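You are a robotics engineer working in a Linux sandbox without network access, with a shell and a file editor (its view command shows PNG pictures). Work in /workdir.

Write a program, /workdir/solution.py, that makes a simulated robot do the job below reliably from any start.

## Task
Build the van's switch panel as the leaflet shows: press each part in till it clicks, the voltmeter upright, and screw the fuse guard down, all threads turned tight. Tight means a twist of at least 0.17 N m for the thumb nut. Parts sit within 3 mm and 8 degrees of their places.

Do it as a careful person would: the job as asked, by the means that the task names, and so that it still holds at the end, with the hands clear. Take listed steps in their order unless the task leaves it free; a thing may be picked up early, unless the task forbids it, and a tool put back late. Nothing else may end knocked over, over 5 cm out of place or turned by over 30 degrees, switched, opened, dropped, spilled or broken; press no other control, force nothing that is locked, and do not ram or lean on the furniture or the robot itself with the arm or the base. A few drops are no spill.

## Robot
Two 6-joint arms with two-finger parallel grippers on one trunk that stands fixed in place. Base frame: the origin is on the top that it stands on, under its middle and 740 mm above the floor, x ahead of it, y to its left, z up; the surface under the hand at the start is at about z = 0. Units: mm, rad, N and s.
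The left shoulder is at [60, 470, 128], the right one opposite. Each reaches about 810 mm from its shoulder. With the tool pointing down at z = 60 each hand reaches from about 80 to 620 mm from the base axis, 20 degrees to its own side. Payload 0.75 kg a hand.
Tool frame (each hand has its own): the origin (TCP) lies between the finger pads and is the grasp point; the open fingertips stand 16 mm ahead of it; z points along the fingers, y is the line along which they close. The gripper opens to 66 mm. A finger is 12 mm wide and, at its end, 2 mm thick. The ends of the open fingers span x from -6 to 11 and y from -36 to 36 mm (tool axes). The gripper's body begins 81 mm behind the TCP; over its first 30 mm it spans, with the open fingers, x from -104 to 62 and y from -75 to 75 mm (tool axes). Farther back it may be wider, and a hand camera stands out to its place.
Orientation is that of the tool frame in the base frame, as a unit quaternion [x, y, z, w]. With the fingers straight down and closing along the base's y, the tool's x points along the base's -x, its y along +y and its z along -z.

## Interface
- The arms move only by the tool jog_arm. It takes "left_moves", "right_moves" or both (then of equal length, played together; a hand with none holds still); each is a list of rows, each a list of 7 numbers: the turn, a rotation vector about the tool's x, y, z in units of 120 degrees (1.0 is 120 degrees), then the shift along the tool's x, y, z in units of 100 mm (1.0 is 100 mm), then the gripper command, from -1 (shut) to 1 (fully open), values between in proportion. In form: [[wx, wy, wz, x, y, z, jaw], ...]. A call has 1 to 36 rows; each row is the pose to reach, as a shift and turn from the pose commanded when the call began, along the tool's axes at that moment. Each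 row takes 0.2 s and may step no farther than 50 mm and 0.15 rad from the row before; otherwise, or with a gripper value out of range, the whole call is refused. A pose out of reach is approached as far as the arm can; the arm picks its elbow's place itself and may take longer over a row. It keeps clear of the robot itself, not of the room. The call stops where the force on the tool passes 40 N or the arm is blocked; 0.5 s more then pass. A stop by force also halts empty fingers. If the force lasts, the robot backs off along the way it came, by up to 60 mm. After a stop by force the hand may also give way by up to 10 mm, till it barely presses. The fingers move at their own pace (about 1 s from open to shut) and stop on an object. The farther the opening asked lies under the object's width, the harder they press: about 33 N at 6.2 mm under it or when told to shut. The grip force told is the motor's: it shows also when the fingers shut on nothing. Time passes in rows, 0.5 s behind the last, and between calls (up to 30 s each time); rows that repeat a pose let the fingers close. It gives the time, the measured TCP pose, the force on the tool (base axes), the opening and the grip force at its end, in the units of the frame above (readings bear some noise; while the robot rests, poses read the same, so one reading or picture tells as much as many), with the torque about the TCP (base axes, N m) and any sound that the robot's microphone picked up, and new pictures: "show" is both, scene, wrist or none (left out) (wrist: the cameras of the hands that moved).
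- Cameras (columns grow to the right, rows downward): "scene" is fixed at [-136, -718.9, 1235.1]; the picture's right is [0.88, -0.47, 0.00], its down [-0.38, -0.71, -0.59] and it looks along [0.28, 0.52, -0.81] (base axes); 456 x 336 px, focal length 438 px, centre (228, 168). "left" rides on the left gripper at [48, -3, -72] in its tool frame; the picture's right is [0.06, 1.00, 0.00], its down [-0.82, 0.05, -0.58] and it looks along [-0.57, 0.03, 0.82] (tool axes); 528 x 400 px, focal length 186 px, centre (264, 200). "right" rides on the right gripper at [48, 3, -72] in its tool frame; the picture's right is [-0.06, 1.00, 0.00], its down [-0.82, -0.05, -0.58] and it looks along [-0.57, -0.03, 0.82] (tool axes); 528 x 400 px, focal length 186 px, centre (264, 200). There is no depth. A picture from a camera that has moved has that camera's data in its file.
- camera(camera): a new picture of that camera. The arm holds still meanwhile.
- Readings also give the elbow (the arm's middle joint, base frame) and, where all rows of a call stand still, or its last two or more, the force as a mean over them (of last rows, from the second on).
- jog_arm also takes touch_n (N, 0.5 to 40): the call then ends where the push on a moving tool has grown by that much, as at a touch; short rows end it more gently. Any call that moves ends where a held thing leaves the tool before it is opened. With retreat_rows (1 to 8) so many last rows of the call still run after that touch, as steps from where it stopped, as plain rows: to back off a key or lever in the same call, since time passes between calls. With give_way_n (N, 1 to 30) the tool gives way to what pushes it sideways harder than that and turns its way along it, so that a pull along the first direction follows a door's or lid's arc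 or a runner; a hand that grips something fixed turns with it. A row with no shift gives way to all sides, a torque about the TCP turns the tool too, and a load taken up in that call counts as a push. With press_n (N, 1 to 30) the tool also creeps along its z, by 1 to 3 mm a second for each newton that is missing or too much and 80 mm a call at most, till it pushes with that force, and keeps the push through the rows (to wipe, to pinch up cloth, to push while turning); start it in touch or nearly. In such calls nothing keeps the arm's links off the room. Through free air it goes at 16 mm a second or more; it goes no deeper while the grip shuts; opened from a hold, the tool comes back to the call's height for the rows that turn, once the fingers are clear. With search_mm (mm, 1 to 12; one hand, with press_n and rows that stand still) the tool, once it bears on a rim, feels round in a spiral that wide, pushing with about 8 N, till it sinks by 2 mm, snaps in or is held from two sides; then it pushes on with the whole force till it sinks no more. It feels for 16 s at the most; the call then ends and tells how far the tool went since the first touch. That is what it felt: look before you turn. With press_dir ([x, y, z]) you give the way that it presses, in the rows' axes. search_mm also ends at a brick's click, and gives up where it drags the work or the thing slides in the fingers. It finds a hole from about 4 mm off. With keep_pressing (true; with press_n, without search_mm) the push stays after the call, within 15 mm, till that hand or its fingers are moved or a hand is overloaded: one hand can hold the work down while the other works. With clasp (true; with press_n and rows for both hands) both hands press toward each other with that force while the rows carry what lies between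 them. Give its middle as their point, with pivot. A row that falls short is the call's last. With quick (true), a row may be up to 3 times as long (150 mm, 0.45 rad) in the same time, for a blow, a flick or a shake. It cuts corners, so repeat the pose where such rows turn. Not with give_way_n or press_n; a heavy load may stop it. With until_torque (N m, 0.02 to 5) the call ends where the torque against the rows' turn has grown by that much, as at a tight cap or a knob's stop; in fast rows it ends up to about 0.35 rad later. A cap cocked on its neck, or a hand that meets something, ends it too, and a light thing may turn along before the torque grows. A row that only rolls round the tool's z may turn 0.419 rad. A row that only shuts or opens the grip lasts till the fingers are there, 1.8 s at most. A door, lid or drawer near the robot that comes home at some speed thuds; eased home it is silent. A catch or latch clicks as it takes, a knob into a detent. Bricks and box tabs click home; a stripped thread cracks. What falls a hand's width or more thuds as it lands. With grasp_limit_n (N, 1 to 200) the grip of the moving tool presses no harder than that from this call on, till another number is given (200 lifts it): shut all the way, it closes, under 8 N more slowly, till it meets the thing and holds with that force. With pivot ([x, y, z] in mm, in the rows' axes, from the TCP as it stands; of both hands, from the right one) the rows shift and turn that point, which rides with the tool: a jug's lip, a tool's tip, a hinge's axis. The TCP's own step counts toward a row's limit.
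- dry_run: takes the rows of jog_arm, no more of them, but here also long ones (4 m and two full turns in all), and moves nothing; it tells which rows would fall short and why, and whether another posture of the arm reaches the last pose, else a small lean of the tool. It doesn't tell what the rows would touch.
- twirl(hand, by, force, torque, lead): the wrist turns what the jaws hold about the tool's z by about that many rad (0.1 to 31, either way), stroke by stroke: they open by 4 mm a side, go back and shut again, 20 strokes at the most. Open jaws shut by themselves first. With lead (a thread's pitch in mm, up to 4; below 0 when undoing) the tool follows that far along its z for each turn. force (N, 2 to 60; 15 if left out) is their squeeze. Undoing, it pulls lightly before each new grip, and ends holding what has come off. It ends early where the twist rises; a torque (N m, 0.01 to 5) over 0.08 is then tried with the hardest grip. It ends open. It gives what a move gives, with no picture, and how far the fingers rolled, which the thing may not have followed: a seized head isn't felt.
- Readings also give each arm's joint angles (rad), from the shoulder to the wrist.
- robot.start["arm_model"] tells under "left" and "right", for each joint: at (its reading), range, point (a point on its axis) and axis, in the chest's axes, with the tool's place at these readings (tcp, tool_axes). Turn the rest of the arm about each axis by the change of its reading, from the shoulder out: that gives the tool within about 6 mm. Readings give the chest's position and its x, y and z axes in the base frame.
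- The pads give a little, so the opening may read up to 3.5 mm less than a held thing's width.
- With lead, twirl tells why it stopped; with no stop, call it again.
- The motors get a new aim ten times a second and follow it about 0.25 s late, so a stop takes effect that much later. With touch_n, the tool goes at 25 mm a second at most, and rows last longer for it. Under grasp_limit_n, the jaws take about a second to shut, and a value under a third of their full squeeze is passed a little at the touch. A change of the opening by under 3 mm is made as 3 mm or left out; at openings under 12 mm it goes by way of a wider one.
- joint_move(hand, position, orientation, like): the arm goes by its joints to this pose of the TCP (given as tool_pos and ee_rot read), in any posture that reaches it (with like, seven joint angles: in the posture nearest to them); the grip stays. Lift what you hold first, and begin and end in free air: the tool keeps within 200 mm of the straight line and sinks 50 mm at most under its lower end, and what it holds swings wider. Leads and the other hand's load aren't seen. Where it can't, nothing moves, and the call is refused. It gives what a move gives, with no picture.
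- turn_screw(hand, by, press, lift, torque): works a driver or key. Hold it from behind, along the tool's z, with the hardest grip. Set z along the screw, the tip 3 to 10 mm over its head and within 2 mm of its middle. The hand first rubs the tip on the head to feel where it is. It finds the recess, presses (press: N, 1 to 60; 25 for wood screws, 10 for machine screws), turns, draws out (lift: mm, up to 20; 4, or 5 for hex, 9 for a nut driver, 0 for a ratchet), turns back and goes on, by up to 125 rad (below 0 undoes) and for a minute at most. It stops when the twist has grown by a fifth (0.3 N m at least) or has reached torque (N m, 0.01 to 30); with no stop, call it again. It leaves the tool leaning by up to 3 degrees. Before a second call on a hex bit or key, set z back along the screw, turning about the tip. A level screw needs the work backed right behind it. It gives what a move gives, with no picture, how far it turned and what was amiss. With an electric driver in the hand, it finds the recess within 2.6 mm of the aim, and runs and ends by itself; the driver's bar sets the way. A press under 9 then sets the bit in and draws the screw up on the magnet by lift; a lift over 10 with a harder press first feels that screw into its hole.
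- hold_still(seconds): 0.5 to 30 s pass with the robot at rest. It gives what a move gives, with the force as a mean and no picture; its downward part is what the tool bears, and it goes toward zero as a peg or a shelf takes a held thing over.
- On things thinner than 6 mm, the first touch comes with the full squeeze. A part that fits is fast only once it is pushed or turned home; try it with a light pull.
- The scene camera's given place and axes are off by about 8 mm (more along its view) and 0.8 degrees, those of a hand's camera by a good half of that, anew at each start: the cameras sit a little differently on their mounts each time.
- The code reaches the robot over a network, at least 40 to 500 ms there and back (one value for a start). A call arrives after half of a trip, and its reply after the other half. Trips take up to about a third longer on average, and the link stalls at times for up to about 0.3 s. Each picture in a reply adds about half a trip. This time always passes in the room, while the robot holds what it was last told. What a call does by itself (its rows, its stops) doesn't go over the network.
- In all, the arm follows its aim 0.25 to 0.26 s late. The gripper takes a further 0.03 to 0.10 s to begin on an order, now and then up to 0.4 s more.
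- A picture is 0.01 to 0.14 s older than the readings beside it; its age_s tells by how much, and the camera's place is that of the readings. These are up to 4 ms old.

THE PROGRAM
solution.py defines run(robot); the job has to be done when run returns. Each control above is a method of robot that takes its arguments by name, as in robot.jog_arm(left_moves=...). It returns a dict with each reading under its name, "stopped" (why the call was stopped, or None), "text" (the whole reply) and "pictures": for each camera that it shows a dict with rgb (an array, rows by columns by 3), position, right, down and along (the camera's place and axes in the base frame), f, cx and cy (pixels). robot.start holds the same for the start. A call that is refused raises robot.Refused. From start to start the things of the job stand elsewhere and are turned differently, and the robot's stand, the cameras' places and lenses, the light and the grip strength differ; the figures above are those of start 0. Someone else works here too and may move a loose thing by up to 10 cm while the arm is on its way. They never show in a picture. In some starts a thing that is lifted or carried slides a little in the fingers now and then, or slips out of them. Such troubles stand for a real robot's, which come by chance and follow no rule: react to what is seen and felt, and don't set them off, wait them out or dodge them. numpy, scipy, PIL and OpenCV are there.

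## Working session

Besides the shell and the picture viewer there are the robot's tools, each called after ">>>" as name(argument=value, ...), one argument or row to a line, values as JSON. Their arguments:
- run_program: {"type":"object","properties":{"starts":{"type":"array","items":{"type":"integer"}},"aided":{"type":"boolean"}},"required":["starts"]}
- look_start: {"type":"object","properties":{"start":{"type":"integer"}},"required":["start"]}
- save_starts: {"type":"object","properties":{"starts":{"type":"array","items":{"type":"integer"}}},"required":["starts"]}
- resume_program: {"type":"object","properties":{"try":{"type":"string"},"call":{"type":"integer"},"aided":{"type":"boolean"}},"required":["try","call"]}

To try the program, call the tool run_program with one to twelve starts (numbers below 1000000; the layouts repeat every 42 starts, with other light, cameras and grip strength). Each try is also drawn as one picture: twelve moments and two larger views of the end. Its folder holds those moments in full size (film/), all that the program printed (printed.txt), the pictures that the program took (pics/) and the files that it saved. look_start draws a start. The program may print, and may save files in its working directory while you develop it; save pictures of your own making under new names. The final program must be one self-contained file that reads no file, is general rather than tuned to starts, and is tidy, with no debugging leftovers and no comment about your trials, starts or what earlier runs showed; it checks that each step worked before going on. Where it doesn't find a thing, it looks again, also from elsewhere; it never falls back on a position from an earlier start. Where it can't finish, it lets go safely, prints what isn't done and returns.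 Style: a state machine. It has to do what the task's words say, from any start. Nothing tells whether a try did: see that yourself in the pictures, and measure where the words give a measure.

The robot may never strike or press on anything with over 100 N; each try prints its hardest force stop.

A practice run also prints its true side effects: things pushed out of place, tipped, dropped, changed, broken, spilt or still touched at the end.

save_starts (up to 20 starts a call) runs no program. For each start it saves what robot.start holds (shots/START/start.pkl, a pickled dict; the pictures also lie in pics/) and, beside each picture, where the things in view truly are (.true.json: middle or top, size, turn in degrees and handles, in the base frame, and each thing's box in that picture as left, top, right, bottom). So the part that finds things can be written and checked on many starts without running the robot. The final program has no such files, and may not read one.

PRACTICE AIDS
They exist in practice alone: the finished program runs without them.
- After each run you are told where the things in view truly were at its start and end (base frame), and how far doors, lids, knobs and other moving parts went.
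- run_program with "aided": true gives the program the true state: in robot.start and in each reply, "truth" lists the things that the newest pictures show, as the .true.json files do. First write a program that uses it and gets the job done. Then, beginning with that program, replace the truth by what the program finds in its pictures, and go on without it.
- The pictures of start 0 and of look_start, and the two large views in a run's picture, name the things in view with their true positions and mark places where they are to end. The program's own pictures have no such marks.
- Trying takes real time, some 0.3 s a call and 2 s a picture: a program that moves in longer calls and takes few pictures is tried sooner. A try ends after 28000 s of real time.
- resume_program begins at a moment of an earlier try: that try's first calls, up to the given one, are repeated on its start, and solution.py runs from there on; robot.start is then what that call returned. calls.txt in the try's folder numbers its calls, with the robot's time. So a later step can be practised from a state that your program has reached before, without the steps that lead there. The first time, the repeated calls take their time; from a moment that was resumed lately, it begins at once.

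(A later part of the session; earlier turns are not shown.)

>>> run_program(
  starts=[46,47,48,50,58,62,63,69,70,71,77,7],
  aided=true,
)

```text
start 46: the program ran to its end; ended at 2932 s after 1175 calls; force stops 2, the hardest at 41 N; side effects: none; picture: runs/029_start46/film.png
truly, at the start (base frame, mm): fuse guard middle [405.0, -280.0, 18.0], turned -88.0 degrees; rocker module middle [386.0, 335.0, 21.0], turned -3.0 degrees; rocker module middle [211.0, 272.0, 21.0], turned -50.0 degrees; rocker module middle [257.0, 344.0, 21.0], turned -13.0 degrees; rocker module middle [200.0, 41.0, 21.0], turned 45.0 degrees; blade fuse middle [417.0, 415.0, 12.0], turned -164.0 degrees; blade fuse middle [325.0, 445.0, 12.0], turned 10.0 degrees; blade fuse middle [283.0, 475.0, 10.0], turned -179.0 degrees; voltmeter middle [225.0, -314.0, 26.0], turned 69.0 degrees; charging module middle [223.0, -394.0, 26.0], turned 42.0 degrees; outlet module middle [323.0, -212.0, 26.0], turned -151.0 degrees; dimmer knob middle [191.0, -173.0, 17.0], turned 135.0 degrees; thumb nut middle [461.0, -269.0, 16.0], turned -161.0 degrees; thumb nut middle [469.0, -320.0, 16.0], turned -131.0 degrees; switch console middle [340.0, 30.0, 45.0], turned -90.0 degrees; switch kit board middle [330.0, 30.0, 11.0], turned -90.0 degrees
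truly, at the end (base frame, mm): fuse guard middle [295.0, 79.0, 62.0], turned -90.0 degrees; rocker module middle [374.0, 137.0, 48.0], turned 90.0 degrees; rocker module middle [374.0, 98.0, 48.0], turned 90.0 degrees; rocker module middle [374.0, 59.0, 48.0], turned 90.0 degrees; rocker module middle [374.0, 20.0, 48.0], turned -90.0 degrees; blade fuse middle [294.0, 137.0, 56.0], turned 90.0 degrees; blade fuse middle [294.0, 98.0, 56.0], turned 90.0 degrees; blade fuse middle [294.0, 20.0, 57.0], turned 90.0 degrees; voltmeter middle [374.0, -49.0, 46.0], turned -91.0 degrees; charging module middle [374.0, -101.0, 46.0], turned 60.0 degrees; outlet module middle [300.0, -101.0, 46.0], turned -180.0 degrees; dimmer knob middle [300.0, -56.0, 64.0], turned -167.0 degrees; thumb nut middle [461.0, -270.0, 16.0], turned -161.0 degrees; thumb nut middle [469.0, -321.0, 16.0], turned -131.0 degrees; orange t-shirt middle [398.0, -707.0, 32.0], its own corners (two of the hem, then the upper outer ends) [[337.0, -711.0, 2.0], [390.0, -705.0, 1.0], [431.0, -808.0, 1.0], [347.0, -632.0, 1.0]], the middle of its top edge [481.0, -716.0, 3.0], 18% lying open
orange fuse: it did not click home
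orange fuse: the left arm was stopped: stopped in row 2 (left hand): the force on the tool passed its limit at 41 N (the readings are from after the stop); the commanded pose is now the measured one
brown fuse: it did not click home
blue fuse: the left arm was stopped: stopped in row 15 (left hand): the held thing left the tool; the commanded pose is now the measured one
blue fuse: it did not click home
blue fuse: the left arm was stopped: stopped in row 2 (left hand): the force on the tool passed its limit at 41 N (the readings are from after the stop); the commanded pose is now the measured one
guard: it is not where it was seen
guard: it is not where it was seen
guard: it is not where it was seen
guard: it is not where it was seen
guard: it is not where it was seen
guard: it is not where it was seen
guard: it is not where it was seen
guard: it is not where it was seen
guard: it is not where it was seen
Not done: guard, left nut, right nut

start 47: the program ran to its end; ended at 3142 s after 1332 calls; force stops 3, the hardest at 41 N; side effects: none; picture: runs/029_start47/film.png
truly, at the start (base frame, mm): fuse guard middle [405.0, -330.0, 18.0], turned -88.0 degrees; rocker module middle [440.0, 375.0, 21.0], turned 75.0 degrees; rocker module middle [198.0, 70.0, 21.0], turned -4.0 degrees; rocker module middle [177.0, 266.0, 17.0], turned 162.0 degrees; rocker module middle [420.0, 217.0, 21.0], turned 18.0 degrees; blade fuse middle [240.0, 348.0, 12.0], turned 57.0 degrees; blade fuse middle [296.0, 185.0, 12.0], turned -64.0 degrees; blade fuse middle [245.0, 69.0, 12.0], turned -42.0 degrees; blade fuse middle [191.0, 198.0, 12.0], turned 108.0 degrees; voltmeter middle [489.0, -342.0, 16.0], turned -77.0 degrees; charging module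 middle [336.0, -419.0, 26.0], turned 77.0 degrees; outlet module middle [238.0, -284.0, 26.0], turned 39.0 degrees; dimmer knob middle [313.0, -274.0, 17.0], turned -175.0 degrees; thumb nut middle [464.0, -278.0, 16.0], turned -87.0 degrees; thumb nut middle [195.0, -432.0, 16.0], turned 123.0 degrees; switch console middle [340.0, -20.0, 45.0], turned -90.0 degrees
truly, at the end (base frame, mm): fuse guard middle [293.0, 28.0, 62.0], turned -90.0 degrees; rocker module middle [373.0, 87.0, 48.0], turned 90.0 degrees; rocker module middle [373.0, 48.0, 48.0], turned 90.0 degrees; rocker module middle [373.0, 9.0, 48.0], turned 91.0 degrees; rocker module middle [373.0, -30.0, 48.0], turned -90.0 degrees; blade fuse middle [293.0, 87.0, 56.0], turned 90.0 degrees; blade fuse middle [293.0, 48.0, 56.0], turned 90.0 degrees; voltmeter middle [373.0, -99.0, 46.0], turned -90.0 degrees; charging module middle [373.0, -151.0, 46.0], turned -163.0 degrees; outlet module middle [299.0, -151.0, 46.0], turned -131.0 degrees; dimmer knob middle [299.0, -106.0, 64.0], turned -49.0 degrees; thumb nut middle [293.0, 119.0, 77.0], turned -150.0 degrees; thumb nut middle [293.0, -62.0, 77.0], turned -109.0 degrees; orange t-shirt middle [399.0, -757.0, 32.0], its own corners (two of the hem, then the upper outer ends) [[337.0, -761.0, 2.0], [390.0, -755.0, 1.0], [432.0, -858.0, 1.0], [348.0, -682.0, 1.0]], the middle of its top edge [481.0, -766.0, 3.0], 18% lying open
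red fuse: it did not click home
red fuse: the left arm was stopped: stopped in row 2 (left hand): the force on the tool passed its limit at 41 N (the readings are from after the stop); the commanded pose is now the measured one
red fuse: the left arm was stopped: stopped in row 2 (left hand): the force on the tool passed its limit at 41 N (the readings are from after the stop); the commanded pose is now the measured one
red fuse: it did not click home
red fuse: it did not click home
red fuse: the left arm was stopped: stopped in row 2 (left hand): the force on the tool passed its limit at 40 N (the readings are from after the stop); the commanded pose is now the measured one
left nut: the left arm was stopped: stopped in row 6 (left hand): the held thing left the tool; the commanded pose is now the measured one
right nut: the right arm was stopped: stopped in row 1 (right hand): the held thing left the tool; the commanded pose is now the measured one
The panel is built.

start 48: the program ran to its end; ended at 3140 s after 1356 calls; force stops 6, the hardest at 43 N; side effects: none; picture: runs/029_start48/film.png
truly, at the start (base frame, mm): fuse guard middle [296.0, -264.0, 18.0], turned -2.0 degrees; rocker module middle [185.0, 229.0, 19.0], turned -171.0 degrees; rocker module middle [436.0, 382.0, 21.0], turned -113.0 degrees; rocker module middle [197.0, 124.0, 21.0], turned -11.0 degrees; rocker module middle [414.0, 315.0, 21.0], turned -165.0 degrees; blade fuse middle [206.0, 341.0, 12.0], turned -166.0 degrees; blade fuse middle [272.0, 245.0, 12.0], turned -104.0 degrees; blade fuse middle [211.0, 381.0, 12.0], turned -165.0 degrees; blade fuse middle [206.0, 301.0, 12.0], turned 23.0 degrees; voltmeter middle [505.0, -298.0, 16.0],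 turned -98.0 degrees; charging module middle [224.0, -435.0, 26.0], turned -176.0 degrees; outlet module middle [325.0, -483.0, 16.0], turned -144.0 degrees; dimmer knob middle [200.0, -77.0, 17.0], turned -79.0 degrees; thumb nut middle [465.0, -382.0, 16.0], turned 117.0 degrees; thumb nut middle [362.0, -376.0, 16.0], turned -34.0 degrees; switch console middle [340.0, -20.0, 45.0], turned -90.0 degrees
truly, at the end (base frame, mm): fuse guard middle [294.0, 29.0, 62.0], turned -90.0 degrees; rocker module middle [374.0, 88.0, 48.0], turned 90.0 degrees; rocker module middle [374.0, 49.0, 48.0], turned 91.0 degrees; rocker module middle [374.0, 10.0, 48.0], turned 91.0 degrees; rocker module middle [374.0, -29.0, 48.0], turned 90.0 degrees; blade fuse middle [294.0, 88.0, 56.0], turned 91.0 degrees; blade fuse middle [294.0, 48.0, 56.0], turned 90.0 degrees; voltmeter middle [374.0, -98.0, 46.0], turned -90.0 degrees; charging module middle [373.0, -150.0, 46.0], turned -136.0 degrees; outlet module middle [299.0, -150.0, 46.0], turned -47.0 degrees; dimmer knob middle [299.0, -105.0, 64.0], turned -3.0 degrees; thumb nut middle [294.0, -61.0, 78.0], turned 40.0 degrees; thumb nut middle [294.0, 120.0, 77.0], turned 46.0 degrees; orange t-shirt middle [398.0, -757.0, 32.0], its own corners (two of the hem, then the upper outer ends) [[337.0, -761.0, 2.0], [390.0, -755.0, 1.0], [431.0, -858.0, 1.0], [347.0, -682.0, 1.0]], the middle of its top edge [481.0, -766.0, 3.0], 18% lying open
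brown fuse: the left arm was stopped: stopped in row 2 (left hand): the force on the tool passed its limit at 41 N (the readings are from after the stop); the commanded pose is now the measured one
brown fuse: the left arm was stopped: stopped in row 2 (left hand): the force on the tool passed its limit at 42 N (the readings are from after the stop); the commanded pose is now the measured one
brown fuse: it did not click home
brown fuse: it did not click home
brown fuse: it did not click home
brown fuse: the left arm was stopped: stopped in row 2 (left hand): the force on the tool passed its limit at 40 N (the readings are from after the stop); the commanded pose is now the measured one
brown fuse: the left arm was stopped: stopped in row 2 (left hand): the force on the tool passed its limit at 43 N (the readings are from after the stop); the commanded pose is now the measured one
brown fuse: the left arm was stopped: stopped in row 2 (left hand): the force on the tool passed its limit at 42 N (the readings are from after the stop); the commanded pose is now the measured one
brown fuse: the left arm was stopped: stopped in row 2 (left hand): the force on the tool passed its limit at 42 N (the readings are from after the stop); the commanded pose is now the measured one
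left nut: the thread has not taken it
The panel is built.

start 50: the simulator could not run this start; take another

start 58: the program ran to its end; ended at 2974 s after 1129 calls; force stops 1, the hardest at 42 N; side effects: none; picture: runs/029_start58/film.png
truly, at the start (base frame, mm): fuse guard middle [468.0, -346.0, 18.0], turned -31.0 degrees; rocker module middle [277.0, 400.0, 21.0], turned -158.0 degrees; rocker module middle [378.0, 203.0, 21.0], turned 5.0 degrees; rocker module middle [255.0, 197.0, 26.0], turned -88.0 degrees; rocker module middle [292.0, 320.0, 21.0], turned 162.0 degrees; blade fuse middle [190.0, 128.0, 12.0], turned -178.0 degrees; blade fuse middle [242.0, 136.0, 12.0], turned -124.0 degrees; blade fuse middle [382.0, 286.0, 12.0], turned -57.0 degrees; voltmeter middle [167.0, -345.0, 16.0], turned 84.0 degrees; charging module middle [344.0, -482.0, 16.0], turned -8.0 degrees; outlet module middle [221.0, 25.0, 26.0], turned 49.0 degrees; dimmer knob middle [313.0, -212.0, 17.0], turned -171.0 degrees; thumb nut middle [423.0, -244.0, 16.0], turned 52.0 degrees; thumb nut middle [292.0, -407.0, 16.0], turned -5.0 degrees; switch console middle [340.0, -20.0, 45.0], turned -90.0 degrees; switch kit board middle [330.0, -20.0, 11.0], turned -90.0 degrees
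truly, at the end (base frame, mm): fuse guard middle [293.0, 28.0, 62.0], turned -90.0 degrees; rocker module middle [374.0, 87.0, 48.0], turned 89.0 degrees; rocker module middle [374.0, 48.0, 48.0], turned 90.0 degrees; rocker module middle [373.0, 9.0, 48.0], turned 89.0 degrees; rocker module middle [373.0, -30.0, 48.0], turned 91.0 degrees; blade fuse middle [293.0, 86.0, 56.0], turned 90.0 degrees; blade fuse middle [293.0, 48.0, 56.0], turned 88.0 degrees; voltmeter middle [373.0, -99.0, 46.0], turned -92.0 degrees; charging module middle [373.0, -151.0, 46.0], turned 30.0 degrees; outlet module middle [299.0, -151.0, 46.0], turned 97.0 degrees; dimmer knob middle [299.0, -106.0, 64.0], turned 179.0 degrees; thumb nut middle [293.0, 119.0, 77.0], turned -99.0 degrees; thumb nut middle [293.0, -62.0, 77.0], turned 126.0 degrees; orange t-shirt middle [399.0, -757.0, 32.0], its own corners (two of the hem, then the upper outer ends) [[337.0, -761.0, 2.0], [390.0, -755.0, 1.0], [432.0, -858.0, 1.0], [348.0, -682.0, 1.0]], the middle of its top edge [481.0, -766.0, 3.0], 18% lying open
orange fuse: it did not click home
blue fuse: it did not click home
blue fuse: it did not click home
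blue fuse: the left arm was stopped: stopped in row 2 (left hand): the force on the tool passed its limit at 42 N (the readings are from after the stop); the commanded pose is now the measured one
The panel is built.

start 62: the program ran to its end; ended at 2934 s after 1279 calls; force stops 2, the hardest at 44 N; side effects: none; picture: runs/029_start62/film.png
truly, at the start (base frame, mm): fuse guard middle [194.0, -243.0, 18.0], turned -127.0 degrees; rocker module middle [410.0, 255.0, 21.0], turned 164.0 degrees; rocker module middle [228.0, 394.0, 21.0], turned 179.0 degrees; rocker module middle [297.0, 335.0, 21.0], turned 97.0 degrees; rocker module middle [441.0, 344.0, 21.0], turned 103.0 degrees; blade fuse middle [422.0, 477.0, 3.0], turned 16.0 degrees; blade fuse middle [413.0, 414.0, 12.0], turned 107.0 degrees; blade fuse middle [223.0, 443.0, 12.0], turned 83.0 degrees; blade fuse middle [216.0, 65.0, 12.0], turned -28.0 degrees; voltmeter middle [210.0, -78.0, 26.0], turned -88.0 degrees; charging module middle [212.0, -429.0, 16.0], turned 40.0 degrees; outlet module middle [506.0, -220.0, 16.0], turned 98.0 degrees; dimmer knob middle [439.0, -322.0, 17.0], turned -39.0 degrees; thumb nut middle [384.0, -322.0, 16.0], turned -101.0 degrees; thumb nut middle [308.0, -391.0, 16.0], turned -134.0 degrees; switch console middle [340.0, 30.0, 45.0], turned -90.0 degrees
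truly, at the end (base frame, mm): fuse guard middle [293.0, 80.0, 62.0], turned -90.0 degrees; rocker module middle [373.0, 138.0, 48.0], turned 90.0 degrees; rocker module middle [373.0, 99.0, 48.0], turned 91.0 degrees; rocker module middle [373.0, 21.0, 48.0], turned 90.0 degrees; blade fuse middle [293.0, 138.0, 56.0], turned 91.0 degrees; blade fuse middle [293.0, 99.0, 56.0], turned 90.0 degrees; voltmeter middle [373.0, -48.0, 46.0], turned -89.0 degrees; charging module middle [373.0, -100.0, 46.0], turned -147.0 degrees; outlet module middle [299.0, -100.0, 46.0], turned 174.0 degrees; dimmer knob middle [299.0, -55.0, 64.0], turned 13.0 degrees; thumb nut middle [293.0, 170.0, 77.0], turned -127.0 degrees; thumb nut middle [293.0, -11.0, 78.0], turned 52.0 degrees; orange t-shirt middle [398.0, -707.0, 32.0], its own corners (two of the hem, then the upper outer ends) [[337.0, -711.0, 2.0], [390.0, -705.0, 1.0], [431.0, -808.0, 1.0], [347.0, -632.0, 1.0]], the middle of its top edge [481.0, -716.0, 3.0], 18% lying open
truly, parts that move: label printer cover turns from 0 (shut) to 110 (open) degrees: -0 at the start, -0 to -0 on the way, -0 at the end
yellow rocker: the fingers met something on their way
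charger: the right arm was stopped: stopped in row 7 (right hand): the held thing left the tool; the commanded pose is now the measured one
outlet: the right arm was stopped: stopped in row 16 (right hand): the arm was blocked; the commanded pose is now the measured one
brown fuse: it did not click home
brown fuse: the left arm was stopped: stopped in row 2 (left hand): the force on the tool passed its limit at 44 N (the readings are from after the stop); the commanded pose is now the measured one
brown fuse: the left arm was stopped: stopped in row 2 (left hand): the force on the tool passed its limit at 42 N (the readings are from after the stop); the commanded pose is now the measured one
The panel is built.

start 63: the program ran to its end; ended at 2556 s after 1097 calls; force stops 0; side effects: none; picture: runs/029_start63/film.png
truly, at the start (base frame, mm): fuse guard middle [465.0, -407.0, 18.0], turned -37.0 degrees; rocker module middle [291.0, 343.0, 21.0], turned 5.0 degrees; rocker module middle [435.0, 314.0, 21.0], turned -14.0 degrees; rocker module middle [192.0, 377.0, 21.0], turned 113.0 degrees; rocker module middle [220.0, 46.0, 21.0], turned -118.0 degrees; blade fuse middle [178.0, 307.0, 3.0], turned 170.0 degrees; blade fuse middle [228.0, -30.0, 12.0], turned -87.0 degrees; blade fuse middle [435.0, 223.0, 12.0], turned -60.0 degrees; blade fuse middle [363.0, 323.0, 12.0], turned 93.0 degrees; voltmeter middle [319.0, -484.0, 16.0], turned -40.0 degrees; charging module middle [501.0, -317.0, 17.0], turned -106.0 degrees; outlet module middle [386.0, -285.0, 26.0], turned 157.0 degrees; dimmer knob middle [192.0, -147.0, 17.0], turned -30.0 degrees; thumb nut middle [233.0, -146.0, 16.0], turned 1.0 degrees; thumb nut middle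 [289.0, -224.0, 16.0], turned -54.0 degrees; switch console middle [340.0, -20.0, 45.0], turned -90.0 degrees
truly, at the end (base frame, mm): fuse guard middle [293.0, 29.0, 62.0], turned -90.0 degrees; rocker module middle [373.0, 87.0, 48.0], turned 89.0 degrees; rocker module middle [373.0, 48.0, 48.0], turned 90.0 degrees; rocker module middle [373.0, 9.0, 48.0], turned 90.0 degrees; rocker module middle [373.0, -30.0, 48.0], turned 89.0 degrees; blade fuse middle [293.0, 87.0, 56.0], turned 90.0 degrees; blade fuse middle [293.0, 48.0, 56.0], turned 89.0 degrees; voltmeter middle [373.0, -99.0, 46.0], turned -90.0 degrees; charging module middle [373.0, -151.0, 46.0], turned -59.0 degrees; outlet module middle [299.0, -151.0, 46.0], turned -78.0 degrees; dimmer knob middle [299.0, -106.0, 64.0], turned -31.0 degrees; thumb nut middle [293.0, -62.0, 77.0], turned 170.0 degrees; thumb nut middle [293.0, 119.0, 77.0], turned 72.0 degrees; orange t-shirt middle [398.0, -757.0, 32.0], its own corners (two of the hem, then the upper outer ends) [[337.0, -761.0, 2.0], [390.0, -755.0, 1.0], [431.0, -858.0, 1.0], [347.0, -682.0, 1.0]], the middle of its top edge [481.0, -766.0, 3.0], 18% lying open
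voltmeter: it does not lie as it did
orange fuse: there is no way to grip it
The panel is built.

start 69: the program ran to its end; ended at 2807 s after 1157 calls; force stops 2, the hardest at 42 N; side effects: none; picture: runs/029_start69/film.png
truly, at the start (base frame, mm): fuse guard middle [426.0, -358.0, 18.0], turned -125.0 degrees; rocker module middle [229.0, 22.0, 21.0], turned -6.0 degrees; rocker module middle [202.0, 199.0, 21.0], turned 38.0 degrees; rocker module middle [461.0, 250.0, 21.0], turned -51.0 degrees; rocker module middle [390.0, 371.0, 21.0], turned 90.0 degrees; blade fuse middle [384.0, 281.0, 12.0], turned 159.0 degrees; blade fuse middle [308.0, 274.0, 12.0], turned 121.0 degrees; blade fuse middle [192.0, 298.0, 12.0], turned -44.0 degrees; blade fuse middle [268.0, 209.0, 12.0], turned 90.0 degrees; voltmeter middle [258.0, -244.0, 26.0], turned -21.0 degrees; charging module middle [162.0, -277.0, 16.0], turned 86.0 degrees; outlet module middle [152.0, -356.0, 16.0], turned -76.0 degrees; dimmer knob middle [180.0, -39.0, 13.0], turned 12.0 degrees; thumb nut middle [298.0, -383.0, 16.0], turned 172.0 degrees; thumb nut middle [290.0, -459.0, 9.0], turned -23.0 degrees; switch console middle [340.0, -20.0, 45.0], turned -90.0 degrees
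truly, at the end (base frame, mm): fuse guard middle [292.0, 27.0, 62.0], turned -90.0 degrees; rocker module middle [373.0, 86.0, 48.0], turned 90.0 degrees; rocker module middle [373.0, 47.0, 48.0], turned 90.0 degrees; rocker module middle [373.0, 8.0, 48.0], turned 89.0 degrees; rocker module middle [373.0, -31.0, 48.0], turned 89.0 degrees; blade fuse middle [293.0, 86.0, 56.0], turned 92.0 degrees; blade fuse middle [293.0, 48.0, 57.0], turned 90.0 degrees; voltmeter middle [373.0, -100.0, 46.0], turned -90.0 degrees; charging module middle [373.0, -152.0, 46.0], turned -155.0 degrees; outlet module middle [299.0, -152.0, 46.0], turned 15.0 degrees; dimmer knob middle [299.0, -107.0, 64.0], turned -76.0 degrees; thumb nut middle [293.0, 118.0, 77.0], turned -138.0 degrees; thumb nut middle [293.0, -63.0, 77.0], turned 80.0 degrees; orange t-shirt middle [398.0, -757.0, 32.0], its own corners (two of the hem, then the upper outer ends) [[337.0, -761.0, 2.0], [390.0, -755.0, 1.0], [431.0, -858.0, 1.0], [347.0, -682.0, 1.0]], the middle of its top edge [481.0, -766.0, 3.0], 18% lying open
orange fuse: the left arm was stopped: stopped in row 2 (left hand): the force on the tool passed its limit at 42 N (the readings are from after the stop); the commanded pose is now the measured one
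orange fuse: the left arm was stopped: stopped in row 2 (left hand): the force on the tool passed its limit at 41 N (the readings are from after the stop); the commanded pose is now the measured one
blue fuse: it did not click home
right nut: the right arm was stopped: stopped in row 1 (right hand): the held thing left the tool; the commanded pose is now the measured one
The panel is built.

start 70: the program ran to its end; ended at 3418 s after 1440 calls; force stops 8, the hardest at 43 N; side effects: none; picture: runs/029_start70/film.png
truly, at the start (base frame, mm): fuse guard middle [479.0, -440.0, 17.0], turned -2.0 degrees; rocker module middle [181.0, 89.0, 18.0], turned -167.0 degrees; rocker module middle [291.0, 330.0, 21.0], turned -28.0 degrees; rocker module middle [432.0, 164.0, 21.0], turned -153.0 degrees; rocker module middle [291.0, 119.0, 21.0], turned -101.0 degrees; blade fuse middle [413.0, 321.0, 12.0], turned 175.0 degrees; blade fuse middle [484.0, 169.0, 3.0], turned -125.0 degrees; blade fuse middle [364.0, 183.0, 12.0], turned 162.0 degrees; blade fuse middle [243.0, 122.0, 12.0], turned 24.0 degrees; voltmeter middle [261.0, -429.0, 26.0], turned 31.0 degrees; charging module middle [320.0, -311.0, 26.0], turned 0.0 degrees; outlet module middle [439.0, -320.0, 26.0], turned -17.0 degrees; dimmer knob middle [195.0, -183.0, 17.0], turned 70.0 degrees; thumb nut middle [241.0, -335.0, 16.0], turned 115.0 degrees; thumb nut middle [226.0, -483.0, 16.0], turned -151.0 degrees; switch console middle [340.0, -70.0, 45.0], turned -90.0 degrees
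truly, at the end (base frame, mm): fuse guard middle [294.0, -20.0, 62.0], turned 90.0 degrees; rocker module middle [375.0, 38.0, 48.0], turned 90.0 degrees; rocker module middle [374.0, -1.0, 48.0], turned 90.0 degrees; rocker module middle [375.0, -40.0, 48.0], turned 89.0 degrees; rocker module middle [374.0, -79.0, 48.0], turned 90.0 degrees; blade fuse middle [294.0, 38.0, 56.0], turned 90.0 degrees; blade fuse middle [294.0, -1.0, 56.0], turned 91.0 degrees; voltmeter middle [375.0, -148.0, 46.0], turned -90.0 degrees; charging module middle [375.0, -200.0, 46.0], turned -49.0 degrees; outlet module middle [301.0, -200.0, 46.0], turned -79.0 degrees; dimmer knob middle [301.0, -155.0, 64.0], turned 125.0 degrees; thumb nut middle [294.0, 70.0, 78.0], turned 100.0 degrees; thumb nut middle [295.0, -111.0, 77.0], turned 65.0 degrees; orange t-shirt middle [398.0, -807.0, 32.0], its own corners (two of the hem, then the upper outer ends) [[337.0, -811.0, 2.0], [390.0, -805.0, 1.0], [431.0, -908.0, 1.0], [347.0, -732.0, 1.0]], the middle of its top edge [481.0, -816.0, 3.0], 18% lying open
orange fuse: it did not click home
orange fuse: the left arm was stopped: stopped in row 2 (left hand): the force on the tool passed its limit at 40 N (the readings are from after the stop); the commanded pose is now the measured one
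red fuse: it does not lie as it did
red fuse: there is no way to grip it
red fuse: it did not click home
red fuse: it did not click home
red fuse: the left arm was stopped: stopped in row 2 (left hand): the force on the tool passed its limit at 43 N (the readings are from after the stop); the commanded pose is now the measured one
red fuse: the left arm was stopped: stopped in row 2 (left hand): the force on the tool passed its limit at 42 N (the readings are from after the stop); the commanded pose is now the measured one
red fuse: the left arm was stopped: stopped in row 2 (left hand): the force on the tool passed its limit at 40 N (the readings are from after the stop); the commanded pose is now the measured one
red fuse: the left arm was stopped: stopped in row 2 (left hand): the force on the tool passed its limit at 40 N (the readings are from after the stop); the commanded pose is now the measured one
blue fuse: it did not click home
blue fuse: the right arm was stopped: stopped in row 2 (right hand): the force on the tool passed its limit at 42 N (the readings are from after the stop); the commanded pose is now the measured one
blue fuse: the right arm was stopped: stopped in row 2 (right hand): the force on the tool passed its limit at 41 N (the readings are from after the stop); the commanded pose is now the measured one
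blue fuse: the right arm was stopped: stopped in row 2 (right hand): the force on the tool passed its limit at 41 N (the readings are from after the stop); the commanded pose is now the measured one
The panel is built.

start 71: the program ran to its end; ended at 3429 s after 1252 calls; force stops 9, the hardest at 45 N; side effects: none; picture: runs/029_start71/film.png
truly, at the start (base frame, mm): fuse guard middle [423.0, -421.0, 18.0], turned 89.0 degrees; rocker module middle [181.0, 354.0, 17.0], turned -172.0 degrees; rocker module middle [409.0, 153.0, 21.0], turned -121.0 degrees; rocker module middle [229.0, -41.0, 21.0], turned 65.0 degrees; rocker module middle [305.0, 179.0, 21.0], turned 81.0 degrees; blade fuse middle [228.0, 26.0, 12.0], turned 95.0 degrees; blade fuse middle [429.0, 243.0, 12.0], turned 107.0 degrees; blade fuse middle [306.0, 249.0, 12.0], turned 170.0 degrees; blade fuse middle [261.0, 140.0, 12.0], turned 16.0 degrees; voltmeter middle [160.0, -154.0, 17.0], turned -76.0 degrees; charging module middle [338.0, -369.0, 26.0], turned -127.0 degrees; outlet module middle [228.0, -290.0, 26.0], turned 141.0 degrees; dimmer knob middle [225.0, -104.0, 17.0], turned 106.0 degrees; thumb nut middle [478.0, -402.0, 11.0], turned -132.0 degrees; thumb nut middle [246.0, -428.0, 16.0], turned -134.0 degrees; switch console middle [340.0, -70.0, 45.0], turned -90.0 degrees
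truly, at the end (base frame, mm): fuse guard middle [424.0, -423.0, 18.0], turned 89.0 degrees; rocker module middle [375.0, 35.0, 48.0], turned 90.0 degrees; rocker module middle [375.0, -4.0, 48.0], turned 90.0 degrees; rocker module middle [375.0, -43.0, 48.0], turned 89.0 degrees; rocker module middle [375.0, -82.0, 48.0], turned 90.0 degrees; blade fuse middle [295.0, -4.0, 56.0], turned 90.0 degrees; blade fuse middle [295.0, -42.0, 59.0], turned 95.0 degrees; blade fuse middle [233.0, 218.0, 12.0], turned 17.0 degrees; voltmeter middle [375.0, -151.0, 46.0], turned -91.0 degrees; charging module middle [375.0, -203.0, 46.0], turned -100.0 degrees; outlet module middle [301.0, -203.0, 46.0], turned -151.0 degrees; dimmer knob middle [301.0, -158.0, 64.0], turned 175.0 degrees; thumb nut middle [247.0, -430.0, 16.0], turned -134.0 degrees; orange t-shirt middle [398.0, -807.0, 32.0], its own corners (two of the hem, then the upper outer ends) [[337.0, -811.0, 2.0], [390.0, -805.0, 1.0], [431.0, -908.0, 1.0], [347.0, -732.0, 1.0]], the middle of its top edge [481.0, -816.0, 3.0], 18% lying open
red rocker: it has shifted in the fingers
voltmeter: it does not lie as it did
brown fuse: it did not click home
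brown fuse: it did not click home
brown fuse: the left arm was stopped: stopped in row 2 (left hand): the force on the tool passed its limit at 44 N (the readings are from after the stop); the commanded pose is now the measured one
brown fuse: the left arm was stopped: stopped in row 2 (left hand): the force on the tool passed its limit at 45 N (the readings are from after the stop); the commanded pose is now the measured one
brown fuse: it did not click home
brown fuse: the left arm was stopped: stopped in row 2 (left hand): the force on the tool passed its limit at 42 N (the readings are from after the stop); the commanded pose is now the measured one
brown fuse: the left arm was stopped: stopped in row 2 (left hand): the force on the tool passed its limit at 41 N (the readings are from after the stop); the commanded pose is now the measured one
brown fuse: it did not click home
brown fuse: it did not click home
brown fuse: the left arm was stopped: stopped in row 2 (left hand): the force on the tool passed its limit at 43 N (the readings are from after the stop); the commanded pose is now the measured one
brown fuse: it did not click home
brown fuse: it did not click home
brown fuse: the left arm was stopped: stopped in row 2 (left hand): the force on the tool passed its limit at 40 N (the readings are from after the stop); the commanded pose is now the measured one
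brown fuse: the left arm was stopped: stopped in row 2 (left hand): the force on the tool passed its limit at 43 N (the readings are from after the stop); the commanded pose is now the measured one
brown fuse: it did not click home
brown fuse: the left arm was stopped: stopped in row 2 (left hand): the force on the tool passed its limit at 40 N (the readings are from after the stop); the commanded pose is now the measured one
brown fuse: the left arm was stopped: stopped in row 2 (left hand): the force on the tool passed its limit at 42 N (the readings are from after the stop); the commanded pose is now the measured one
brown fuse: it did not click home
brown fuse: it did not click home
brown fuse: the fingers did not close on it
Not done: brown fuse, blue fuse, guard, left nut, right nut

start 77: the program ran to its end; ended at 2656 s after 1181 calls; force stops 0; side effects: none; picture: runs/029_start77/film.png
truly, at the start (base frame, mm): fuse guard middle [276.0, -332.0, 18.0], turned -179.0 degrees; rocker module middle [216.0, 95.0, 21.0], turned 111.0 degrees; rocker module middle [373.0, 351.0, 21.0], turned -162.0 degrees; rocker module middle [310.0, 198.0, 21.0], turned 173.0 degrees; rocker module middle [236.0, 203.0, 21.0], turned -94.0 degrees; blade fuse middle [243.0, 161.0, 12.0], turned 149.0 degrees; blade fuse middle [379.0, 406.0, 12.0], turned 167.0 degrees; blade fuse middle [196.0, 41.0, 12.0], turned 134.0 degrees; voltmeter middle [504.0, -342.0, 16.0], turned 128.0 degrees; charging module middle [353.0, -256.0, 26.0], turned -159.0 degrees; outlet module middle [329.0, -473.0, 16.0], turned -7.0 degrees; dimmer knob middle [295.0, -241.0, 17.0], turned 86.0 degrees; thumb nut middle [231.0, -279.0, 16.0], turned -64.0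 degrees; thumb nut middle [211.0, -220.0, 16.0], turned -64.0 degrees; switch console middle [340.0, -20.0, 45.0], turned -90.0 degrees; switch kit board middle [330.0, -20.0, 11.0], turned -90.0 degrees
truly, at the end (base frame, mm): fuse guard middle [294.0, 30.0, 62.0], turned -90.0 degrees; rocker module middle [373.0, 88.0, 49.0], turned 90.0 degrees; rocker module middle [373.0, 49.0, 48.0], turned 91.0 degrees; rocker module middle [373.0, 10.0, 48.0], turned 90.0 degrees; rocker module middle [373.0, -29.0, 48.0], turned 90.0 degrees; blade fuse middle [293.0, 88.0, 57.0], turned 91.0 degrees; blade fuse middle [293.0, 49.0, 56.0], turned 90.0 degrees; voltmeter middle [373.0, -98.0, 46.0], turned -88.0 degrees; charging module middle [373.0, -150.0, 46.0], turned -93.0 degrees; outlet module middle [299.0, -150.0, 46.0], turned 104.0 degrees; dimmer knob middle [299.0, -105.0, 64.0], turned 101.0 degrees; thumb nut middle [293.0, 120.0, 77.0], turned 76.0 degrees; thumb nut middle [293.0, -61.0, 77.0], turned -21.0 degrees; orange t-shirt middle [398.0, -757.0, 32.0], its own corners (two of the hem, then the upper outer ends) [[337.0, -761.0, 2.0], [390.0, -755.0, 1.0], [431.0, -858.0, 1.0], [347.0, -682.0, 1.0]], the middle of its top edge [481.0, -766.0, 3.0], 18% lying open
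brown fuse: it did not click home
left nut: the left arm was stopped: stopped in row 1 (left hand): the held thing left the tool; the commanded pose is now the measured one
The panel is built.

start 7: the program ran to its end; ended at 2755 s after 1098 calls; force stops 0; side effects: none; picture: runs/029_start7/film.png
truly, at the start (base frame, mm): fuse guard middle [439.0, -391.0, 18.0], turned 70.0 degrees; rocker module middle [193.0, -75.0, 21.0], turned -122.0 degrees; rocker module middle [223.0, 168.0, 21.0], turned 38.0 degrees; rocker module middle [175.0, 245.0, 17.0], turned 172.0 degrees; rocker module middle [289.0, 245.0, 21.0], turned 112.0 degrees; blade fuse middle [272.0, 159.0, 12.0], turned 0.0 degrees; blade fuse middle [423.0, 265.0, 12.0], turned -27.0 degrees; blade fuse middle [177.0, 403.0, 3.0], turned 165.0 degrees; blade fuse middle [388.0, 279.0, 12.0], turned 28.0 degrees; voltmeter middle [213.0, -353.0, 26.0], turned 7.0 degrees; charging module middle [231.0, -427.0, 26.0], turned -100.0 degrees; outlet module middle [305.0, -306.0, 26.0], turned -119.0 degrees; dimmer knob middle [191.0, 28.0, 17.0], turned 60.0 degrees; thumb nut middle [281.0, -461.0, 9.0], turned -22.0 degrees; thumb nut middle [301.0, -399.0, 16.0], turned -108.0 degrees; switch console middle [340.0, -20.0, 45.0], turned -90.0 degrees
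truly, at the end (base frame, mm): fuse guard middle [294.0, 29.0, 62.0], turned 90.0 degrees; rocker module middle [373.0, 88.0, 48.0], turned -91.0 degrees; rocker module middle [373.0, 49.0, 48.0], turned 91.0 degrees; rocker module middle [373.0, 10.0, 48.0], turned -91.0 degrees; rocker module middle [374.0, -29.0, 48.0], turned -91.0 degrees; blade fuse middle [293.0, 88.0, 56.0], turned 90.0 degrees; blade fuse middle [293.0, 49.0, 56.0], turned 90.0 degrees; voltmeter middle [374.0, -98.0, 46.0], turned -90.0 degrees; charging module middle [374.0, -150.0, 46.0], turned -31.0 degrees; outlet module middle [300.0, -150.0, 46.0], turned -138.0 degrees; dimmer knob middle [300.0, -105.0, 64.0], turned 27.0 degrees; thumb nut middle [294.0, -61.0, 77.0], turned 96.0 degrees; thumb nut middle [293.0, 120.0, 77.0], turned -81.0 degrees; orange t-shirt middle [398.0, -757.0, 32.0], its own corners (two of the hem, then the upper outer ends) [[337.0, -761.0, 2.0], [390.0, -755.0, 1.0], [431.0, -858.0, 1.0], [347.0, -682.0, 1.0]], the middle of its top edge [481.0, -766.0, 3.0], 18% lying open
brown fuse: there is no way to grip it
brown fuse: there is no way to grip it
The panel is built.
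```

```bash
cd /workdir
sort -k3 -n /tmp/mem.txt | grep Mem | tail -2; grep -l CRASH runs/029*/log.txt; cat pl.sh; ./pl.sh runs/029_start71 "brown fuse" 190 110
```

```text
Mem:            3984        3973         100          13          70          11
Mem:            3984        3976          86          13          90           8
#!/bin/bash
# pl.sh run "part name" [width] [maxlines]: log lines of one part
awk -v p="[$2]" '/^== /{f=index($0,p)>0} f' runs/$1/log.txt | grep -v "^== \(choose\|decide\|inspect\|recover\)\|^lower\|^dial\|^console\|^put \|^closed\|^at grasp" | sed -E "s/ cpu [0-9]+//; s/stopped in row [0-9]+ \((left|right) hand\): //; s/; the commanded pose is now the measured one//; s/([0-9]\.[0-9])[0-9]+/\1/2g; s/  */ /g; s/\[ /[/g; s/ \]/]/g; s/== ([a-z_]+) \[[a-z ]*\] call/== \1/" | cut -c1-${3:-150} | head -${4:-200}awk: fatal: cannot open file `runs/runs/029_start71/log.txt' for reading: No such file or directory
```

```bash
cd /workdir && pkill -f "sleep 120"; ./pl.sh 029_start71 "brown fuse" 190 100; ls runs/029_start50 | head; tail -3 runs/029_start50/log.txt
```

```text
== locate 691 t 2016.4 view 146
close v146 q 0.76 [-34.3 318.5 10.8] [0.2 -0.2 0.1] 91 truth [-33. 319. 12.] yaw 170.0 tilt 90
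== pick 695 t 2038.9 view 149
plan 3.4 left tilt 52 lean 37 True 10.0
pre v149 q 0.64 [-34.3 318.4 11.2] [-0.1 -0.1 -0.2] truth [-33. 319. 12.] yaw 170.0 tilt 90
hand v150 q 0.56 [-34.2 318.6 40.9] [-0. 0. 0. 0.0 -0.0 0.0] 17.7 truth [-33. 319. 42.] yaw 170.0 tilt 90
decide 2.0 [-46. 30. 55.7] 52.26979448556561
== insert 704 t 2066.5 view 151
hand v151 q 0.41 [-45.7 30.5 67.6] [0. -0. -0. 0.0 -0.1 0.0] 17.7 truth [-45. 31. 67.] yaw 90.0 tilt 0
seat v152 q 0.60 [-45.2 32.2 60.8] [0.0 0.2 0.0 2.2 -0.8 5.1] truth [-45. 32. 62.] yaw 90.0 tilt 21
== press 717 t 2096.2 view 153
push 0.0 [1.6 4.45 9.8] [1.0 4.9] [0. 0.] [0.3 -2.7 0.2] []
push 4.0 [0.19 2.5 6.2] [0.7 3.3] [0. 0.] [-0.9 2.3 3.2] []
push 4.0 [0.96 3.8 5.5] [0.7 3.3] [0. 0.] [2.1 -5.4 3.1] []
push 8.0 [0.52 3.9 2.5] [0.3 1.6] [0. 0.] [-0.2 6.5 10.1] []
push 8.0 [0.72 3.8 2.5] [0.3 1.6] [0. -0.8] [-2.4 6.5 14.7] []
push 12.0 [0.95 3.6 2.5] [0. 0.] [0. -1.7] [-4.5 13.6 19.] []
push 16.0 [1.22 3.4 2.4] [0. 0.] [0. -2.5] [-5.5 15.4 22.3] []
push 20.0 [1.29 3.4 2.3] [0. 0.] [-0.1 -2.5] [-1.6 7.2 31.9] []
push 22.0 [1.19 3.4 2.3] [0. 0.] [-0.3 -2.5] [-2. 8.1 32.9] []
push 24.0 [1.28 3.3 2.3] [0. 0.] [-0.4 -2.5] [-1.9 8.8 34.4] []
SETBACK it did not click home
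== locate 738 t 2139.0 view 153
close v153 q 0.56 [-45.5 31.6 58.] [-0.3 -0.6 -2.8] 10 truth [-46. 31. 59.] yaw 90.0 tilt 20
== press 742 t 2156.8 view 156
push 0.0 [0.91 3.1 6.1] [0.5 3.2] [0. 0.] [0.6 -5.2 0.5] []
push 0.0 [0.11 2.4 5.1] [0.5 3.2] [0. 0.] [2.7 -4.4 -0.1] []
push 0.0 [0.9 3.16 4.5] [0.5 3.2] [0. 0.] [1.1 -4.6 0.8] []
push 4.0 [-0.03 2.8 3.0] [0.3 2.1] [0. 0.] [-2.3 6.5 6.] []
push 4.0 [0.7 2.78 3.1] [0.3 2.1] [0. 0.] [1.4 -0.9 5.5] []
push 8.0 [0.6 2.74 2.9] [0.1 1.0] [0. 0.] [-2.5 7.4 12.9] []
push 12.0 [0.66 2.6 2.9] [0. 0.] [0. -0.4] [-2.7 8.4 17.2] []
push 16.0 [0.7 2.59 2.8] [0. 0.] [0. -1.6] [-2.3 7.6 25.4] []
push 18.0 [0.88 2.3 2.9] [0. 0.] [0. -2.5] [-4.8 15.6 25.1] []
push 20.0 [0.93 2.4 2.8] [0. 0.] [0. -2.5] [-1.9 7.2 30.6] []
push 22.0 [0.96 2.4 2.8] [0. 0.] [0. -2.5] [-4.6 12.5 30.2] []
push 24.0 [0.99 2.3 2.8] [0. 0.] [0. -2.5] [-3.5 9.7 33.8] []
push 26.0 [0.96 2.2 2.8] [0. 0.] [0. -2.5] [-2.1 9.5 38.2] []
SETBACK it did not click home
== locate 764 t 2200.6 view 156
close v156 q 0.50 [-45.7 31.5 58.1] [-0.3 -0.1 0.0] 10 truth [-46. 31. 59.] yaw 90.0 tilt 20
== press 769 t 2224.1 view 159
push 0.0 [0.09 1.8 6.8] [0.4 3.0] [0. 0.] [-2. 4.7 0.1] []
push 0.0 [0.47 2.1 3.1] [0.4 3.0] [0. 0.1] [1.1 -2.3 6.2] []
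push 0.0 [0.61 2.1 3.1] [0.4 3.0] [0. 0.1] [-0.1 -1.2 4.6] []
push 4.0 [0.5 2.12 3.1] [0.3 2.0] [0. 0.1] [-2.6 5.2 7.] []
push 8.0 [0.49 2.0 2.9] [0.1 1.0] [0. 0.1] [-1.7 7.6 12.4] []
push 12.0 [0.61 1.9 2.9] [0. 0.] [0. 0.1] [-0.5 5.5 19.7] []
push 16.0 [0.65 1.8 2.7] [0. 0.] [0. -0.5] [-3.7 9.2 22.9] []
push 20.0 [0.61 1.8 2.8] [0. 0.] [0. -1.1] [-4.4 12.2 25.4] []
push 22.0 [0.58 1.8 2.8] [0. 0.] [0. -1.7] [-3.8 11.1 30.2] []
push 24.0 [0.7 1.63 2.7] [0. 0.] [0. -2.3] [-6.3 15.5 30.] []
push 26.0 [0.71 1.6 2.7] [0. 0.] [0. -2.5] [-5. 13. 31.4] []
push 28.0 [0.69 1.4 2.9] [0. 0.] [0. -2.5] [-5.5 15.4 33.5] []
SETBACK the left arm was stopped: the force on the tool passed its limit at 44 N (the readings are from after the stop)
== locate 790 t 2264.6 view 159
close v159 q 0.50 [-45.4 30.9 55.8] [0.1 -0.5 -2.1] 0 truth [-46. 31. 59.] yaw 90.0 tilt 20
== press 795 t 2287.1 view 162
push 0.0 [0.96 1.2 4.4] [0.7 1.5] [0. 0.] [2.4 -4.7 0.4] []
push 0.0 [1.19 1.5 3.6] [0.7 1.5] [0. 0.] [1. -3.4 2.6] []
push 4.0 [1.2 1.58 3.3] [0.4 1.0] [0. 0.] [-2.4 6.7 7.8] []
push 8.0 [1.32 1.4 3.3] [0.2 0.5] [0. 0.] [-0.2 3.3 13.1] []
push 12.0 [1.32 1.4 3.3] [0. 0.] [-0.0 0.] [-0.9 6.1 18.7] []
push 16.0 [1.31 1.4 3.3] [0. 0.] [-0.2 -0.3] [-1.9 7.4 21.2] []
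push 20.0 [1.26 1.3 3.2] [0. 0.] [-0.5 -0.6] [-3.3 9.7 27.] []
push 22.0 [1.15 1.3 3.2] [0. 0.] [-0.6 -0.8] [0.3 3.5 26.9] []
push 24.0 [1.03 1.3 3.2] [0. 0.] [-0.7 -1.1] [-1.8 11.7 30.6] []
push 26.0 [1.07 1.3 3.2] [0. 0.] [-0.8 -1.4] [-4.1 11.1 30.4] []
push 28.0 [1.04 1.2 3.2] [0. 0.] [-0.8 -1.6] [-3.9 11.4 33.8] []
SETBACK the left arm was stopped: the force on the tool passed its limit at 45 N (the readings are from after the stop)
== locate 817 t 2330.9 view 162
close v162 q 0.49 [-45.5 29.9 58.2] [-0.1 -1.5 2.4] 1 truth [-46. 30. 59.] yaw 90.0 tilt 20
== press 822 t 2356.1 view 165
push 0.0 [0.98 -0.0 6.9] [0.6 -0.1] [0. 0.] [1.8 -4.7 0.3] []
push 0.0 [0.51 0.0 4.3] [0.6 -0.1] [0. 0.] [1.8 -5.1 0.4] []
push 0.0 [0.37 -0.0 4.] [0.6 -0.1] [0. 0.] [-0.2 -0.8 3.8] []
push 4.0 [0.39 -0.0 3.5] [0.4 -0.1] [0. 0.] [0.7 -0.5 12.2] []
push 8.0 [0.36 -0.1 3.4] [0.2 -0.0] [0. 0.] [1.1 -0.2 16.8] []
push 12.0 [0.52 -0. 3.3] [0. -0.] [0. 0.] [-0.1 -0.2 20.4] []
push 16.0 [0.37 0.0 3.3] [0. -0.] [0. 0.] [-0.1 -0.7 25.] []
push 18.0 [0.29 0.0 3.3] [0. -0.] [0. 0.] [-0.7 3.7 23.7] []
push 22.0 [0.3 -0.03 3.3] [0. -0.] [0. 0.] [-1.8 3. 27.] []
push 24.0 [0.28 0.0 3.3] [0. -0.] [0. 0.] [-0.1 3.3 30.5] []
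push 26.0 [0.26 -0. 3.3] [0. -0.] [0. 0.] [1.2 0.3 39.3] []
SETBACK it did not click home
== locate 842 t 2394.8 view 165
close v165 q 0.49 [-45.4 30.5 58.1] [0.1 0.5 -0.1] 8 truth [-46. 30. 59.] yaw 90.0 tilt 20
== press 847 t 2419.3 view 168
push 0.0 [0.2 2.55 7.6] [0.8 1.6] [0. 0.] [0.2 1.4 -0.8] []
push 4.0 [-0.41 1.5 3.2] [0.5 1.0] [0. 0.] [-0.9 0.8 5.8] []
push 4.0 [-0.1 1.79 3.2] [0.5 1.0] [0. 0.] [0.5 -3.7 5.6] []
push 8.0 [-0.13 1.8 3.0] [0.2 0.5] [0. 0.] [-3.6 4.3 12.1] []
push 12.0 [-0.22 1.7 2.9] [0. 0.] [0. -0.1] [-1.2 3.8 18.5] []
push 16.0 [-0.22 1.7 2.8] [0. 0.] [0. -0.7] [-3. 7.4 20.5] []
push 20.0 [-0.15 1.6 2.8] [0. 0.] [0. -1.2] [-2.5 8.5 26.8] []
push 22.0 [-0.12 1.5 2.8] [0. 0.] [0. -1.6] [-4.6 9.8 26.8] []
push 24.0 [-0.13 1.4 2.8] [0. 0.] [0. -2.0] [-3.6 9.8 32.2] []
SETBACK the left arm was stopped: the force on the tool passed its limit at 42 N (the readings are from after the stop)
== locate 869 t 2472.4 view 168
close v168 q 0.47 [-45.3 30.7 55.8] [0.0 0.4 -2.2] 0 truth [-46. 30. 59.] yaw 90.0 tilt 20
f
log.txt
m
pics
printed.txt
solution.py
v
== recover [orange fuse] call 576 t 1206.6 cpu 123 view 122
== choose [orange fuse] call 580 t 1212.2 cpu 123 view 122
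== locate [orange fuse] call 580 t 1212.2 cpu 123 view 122
```

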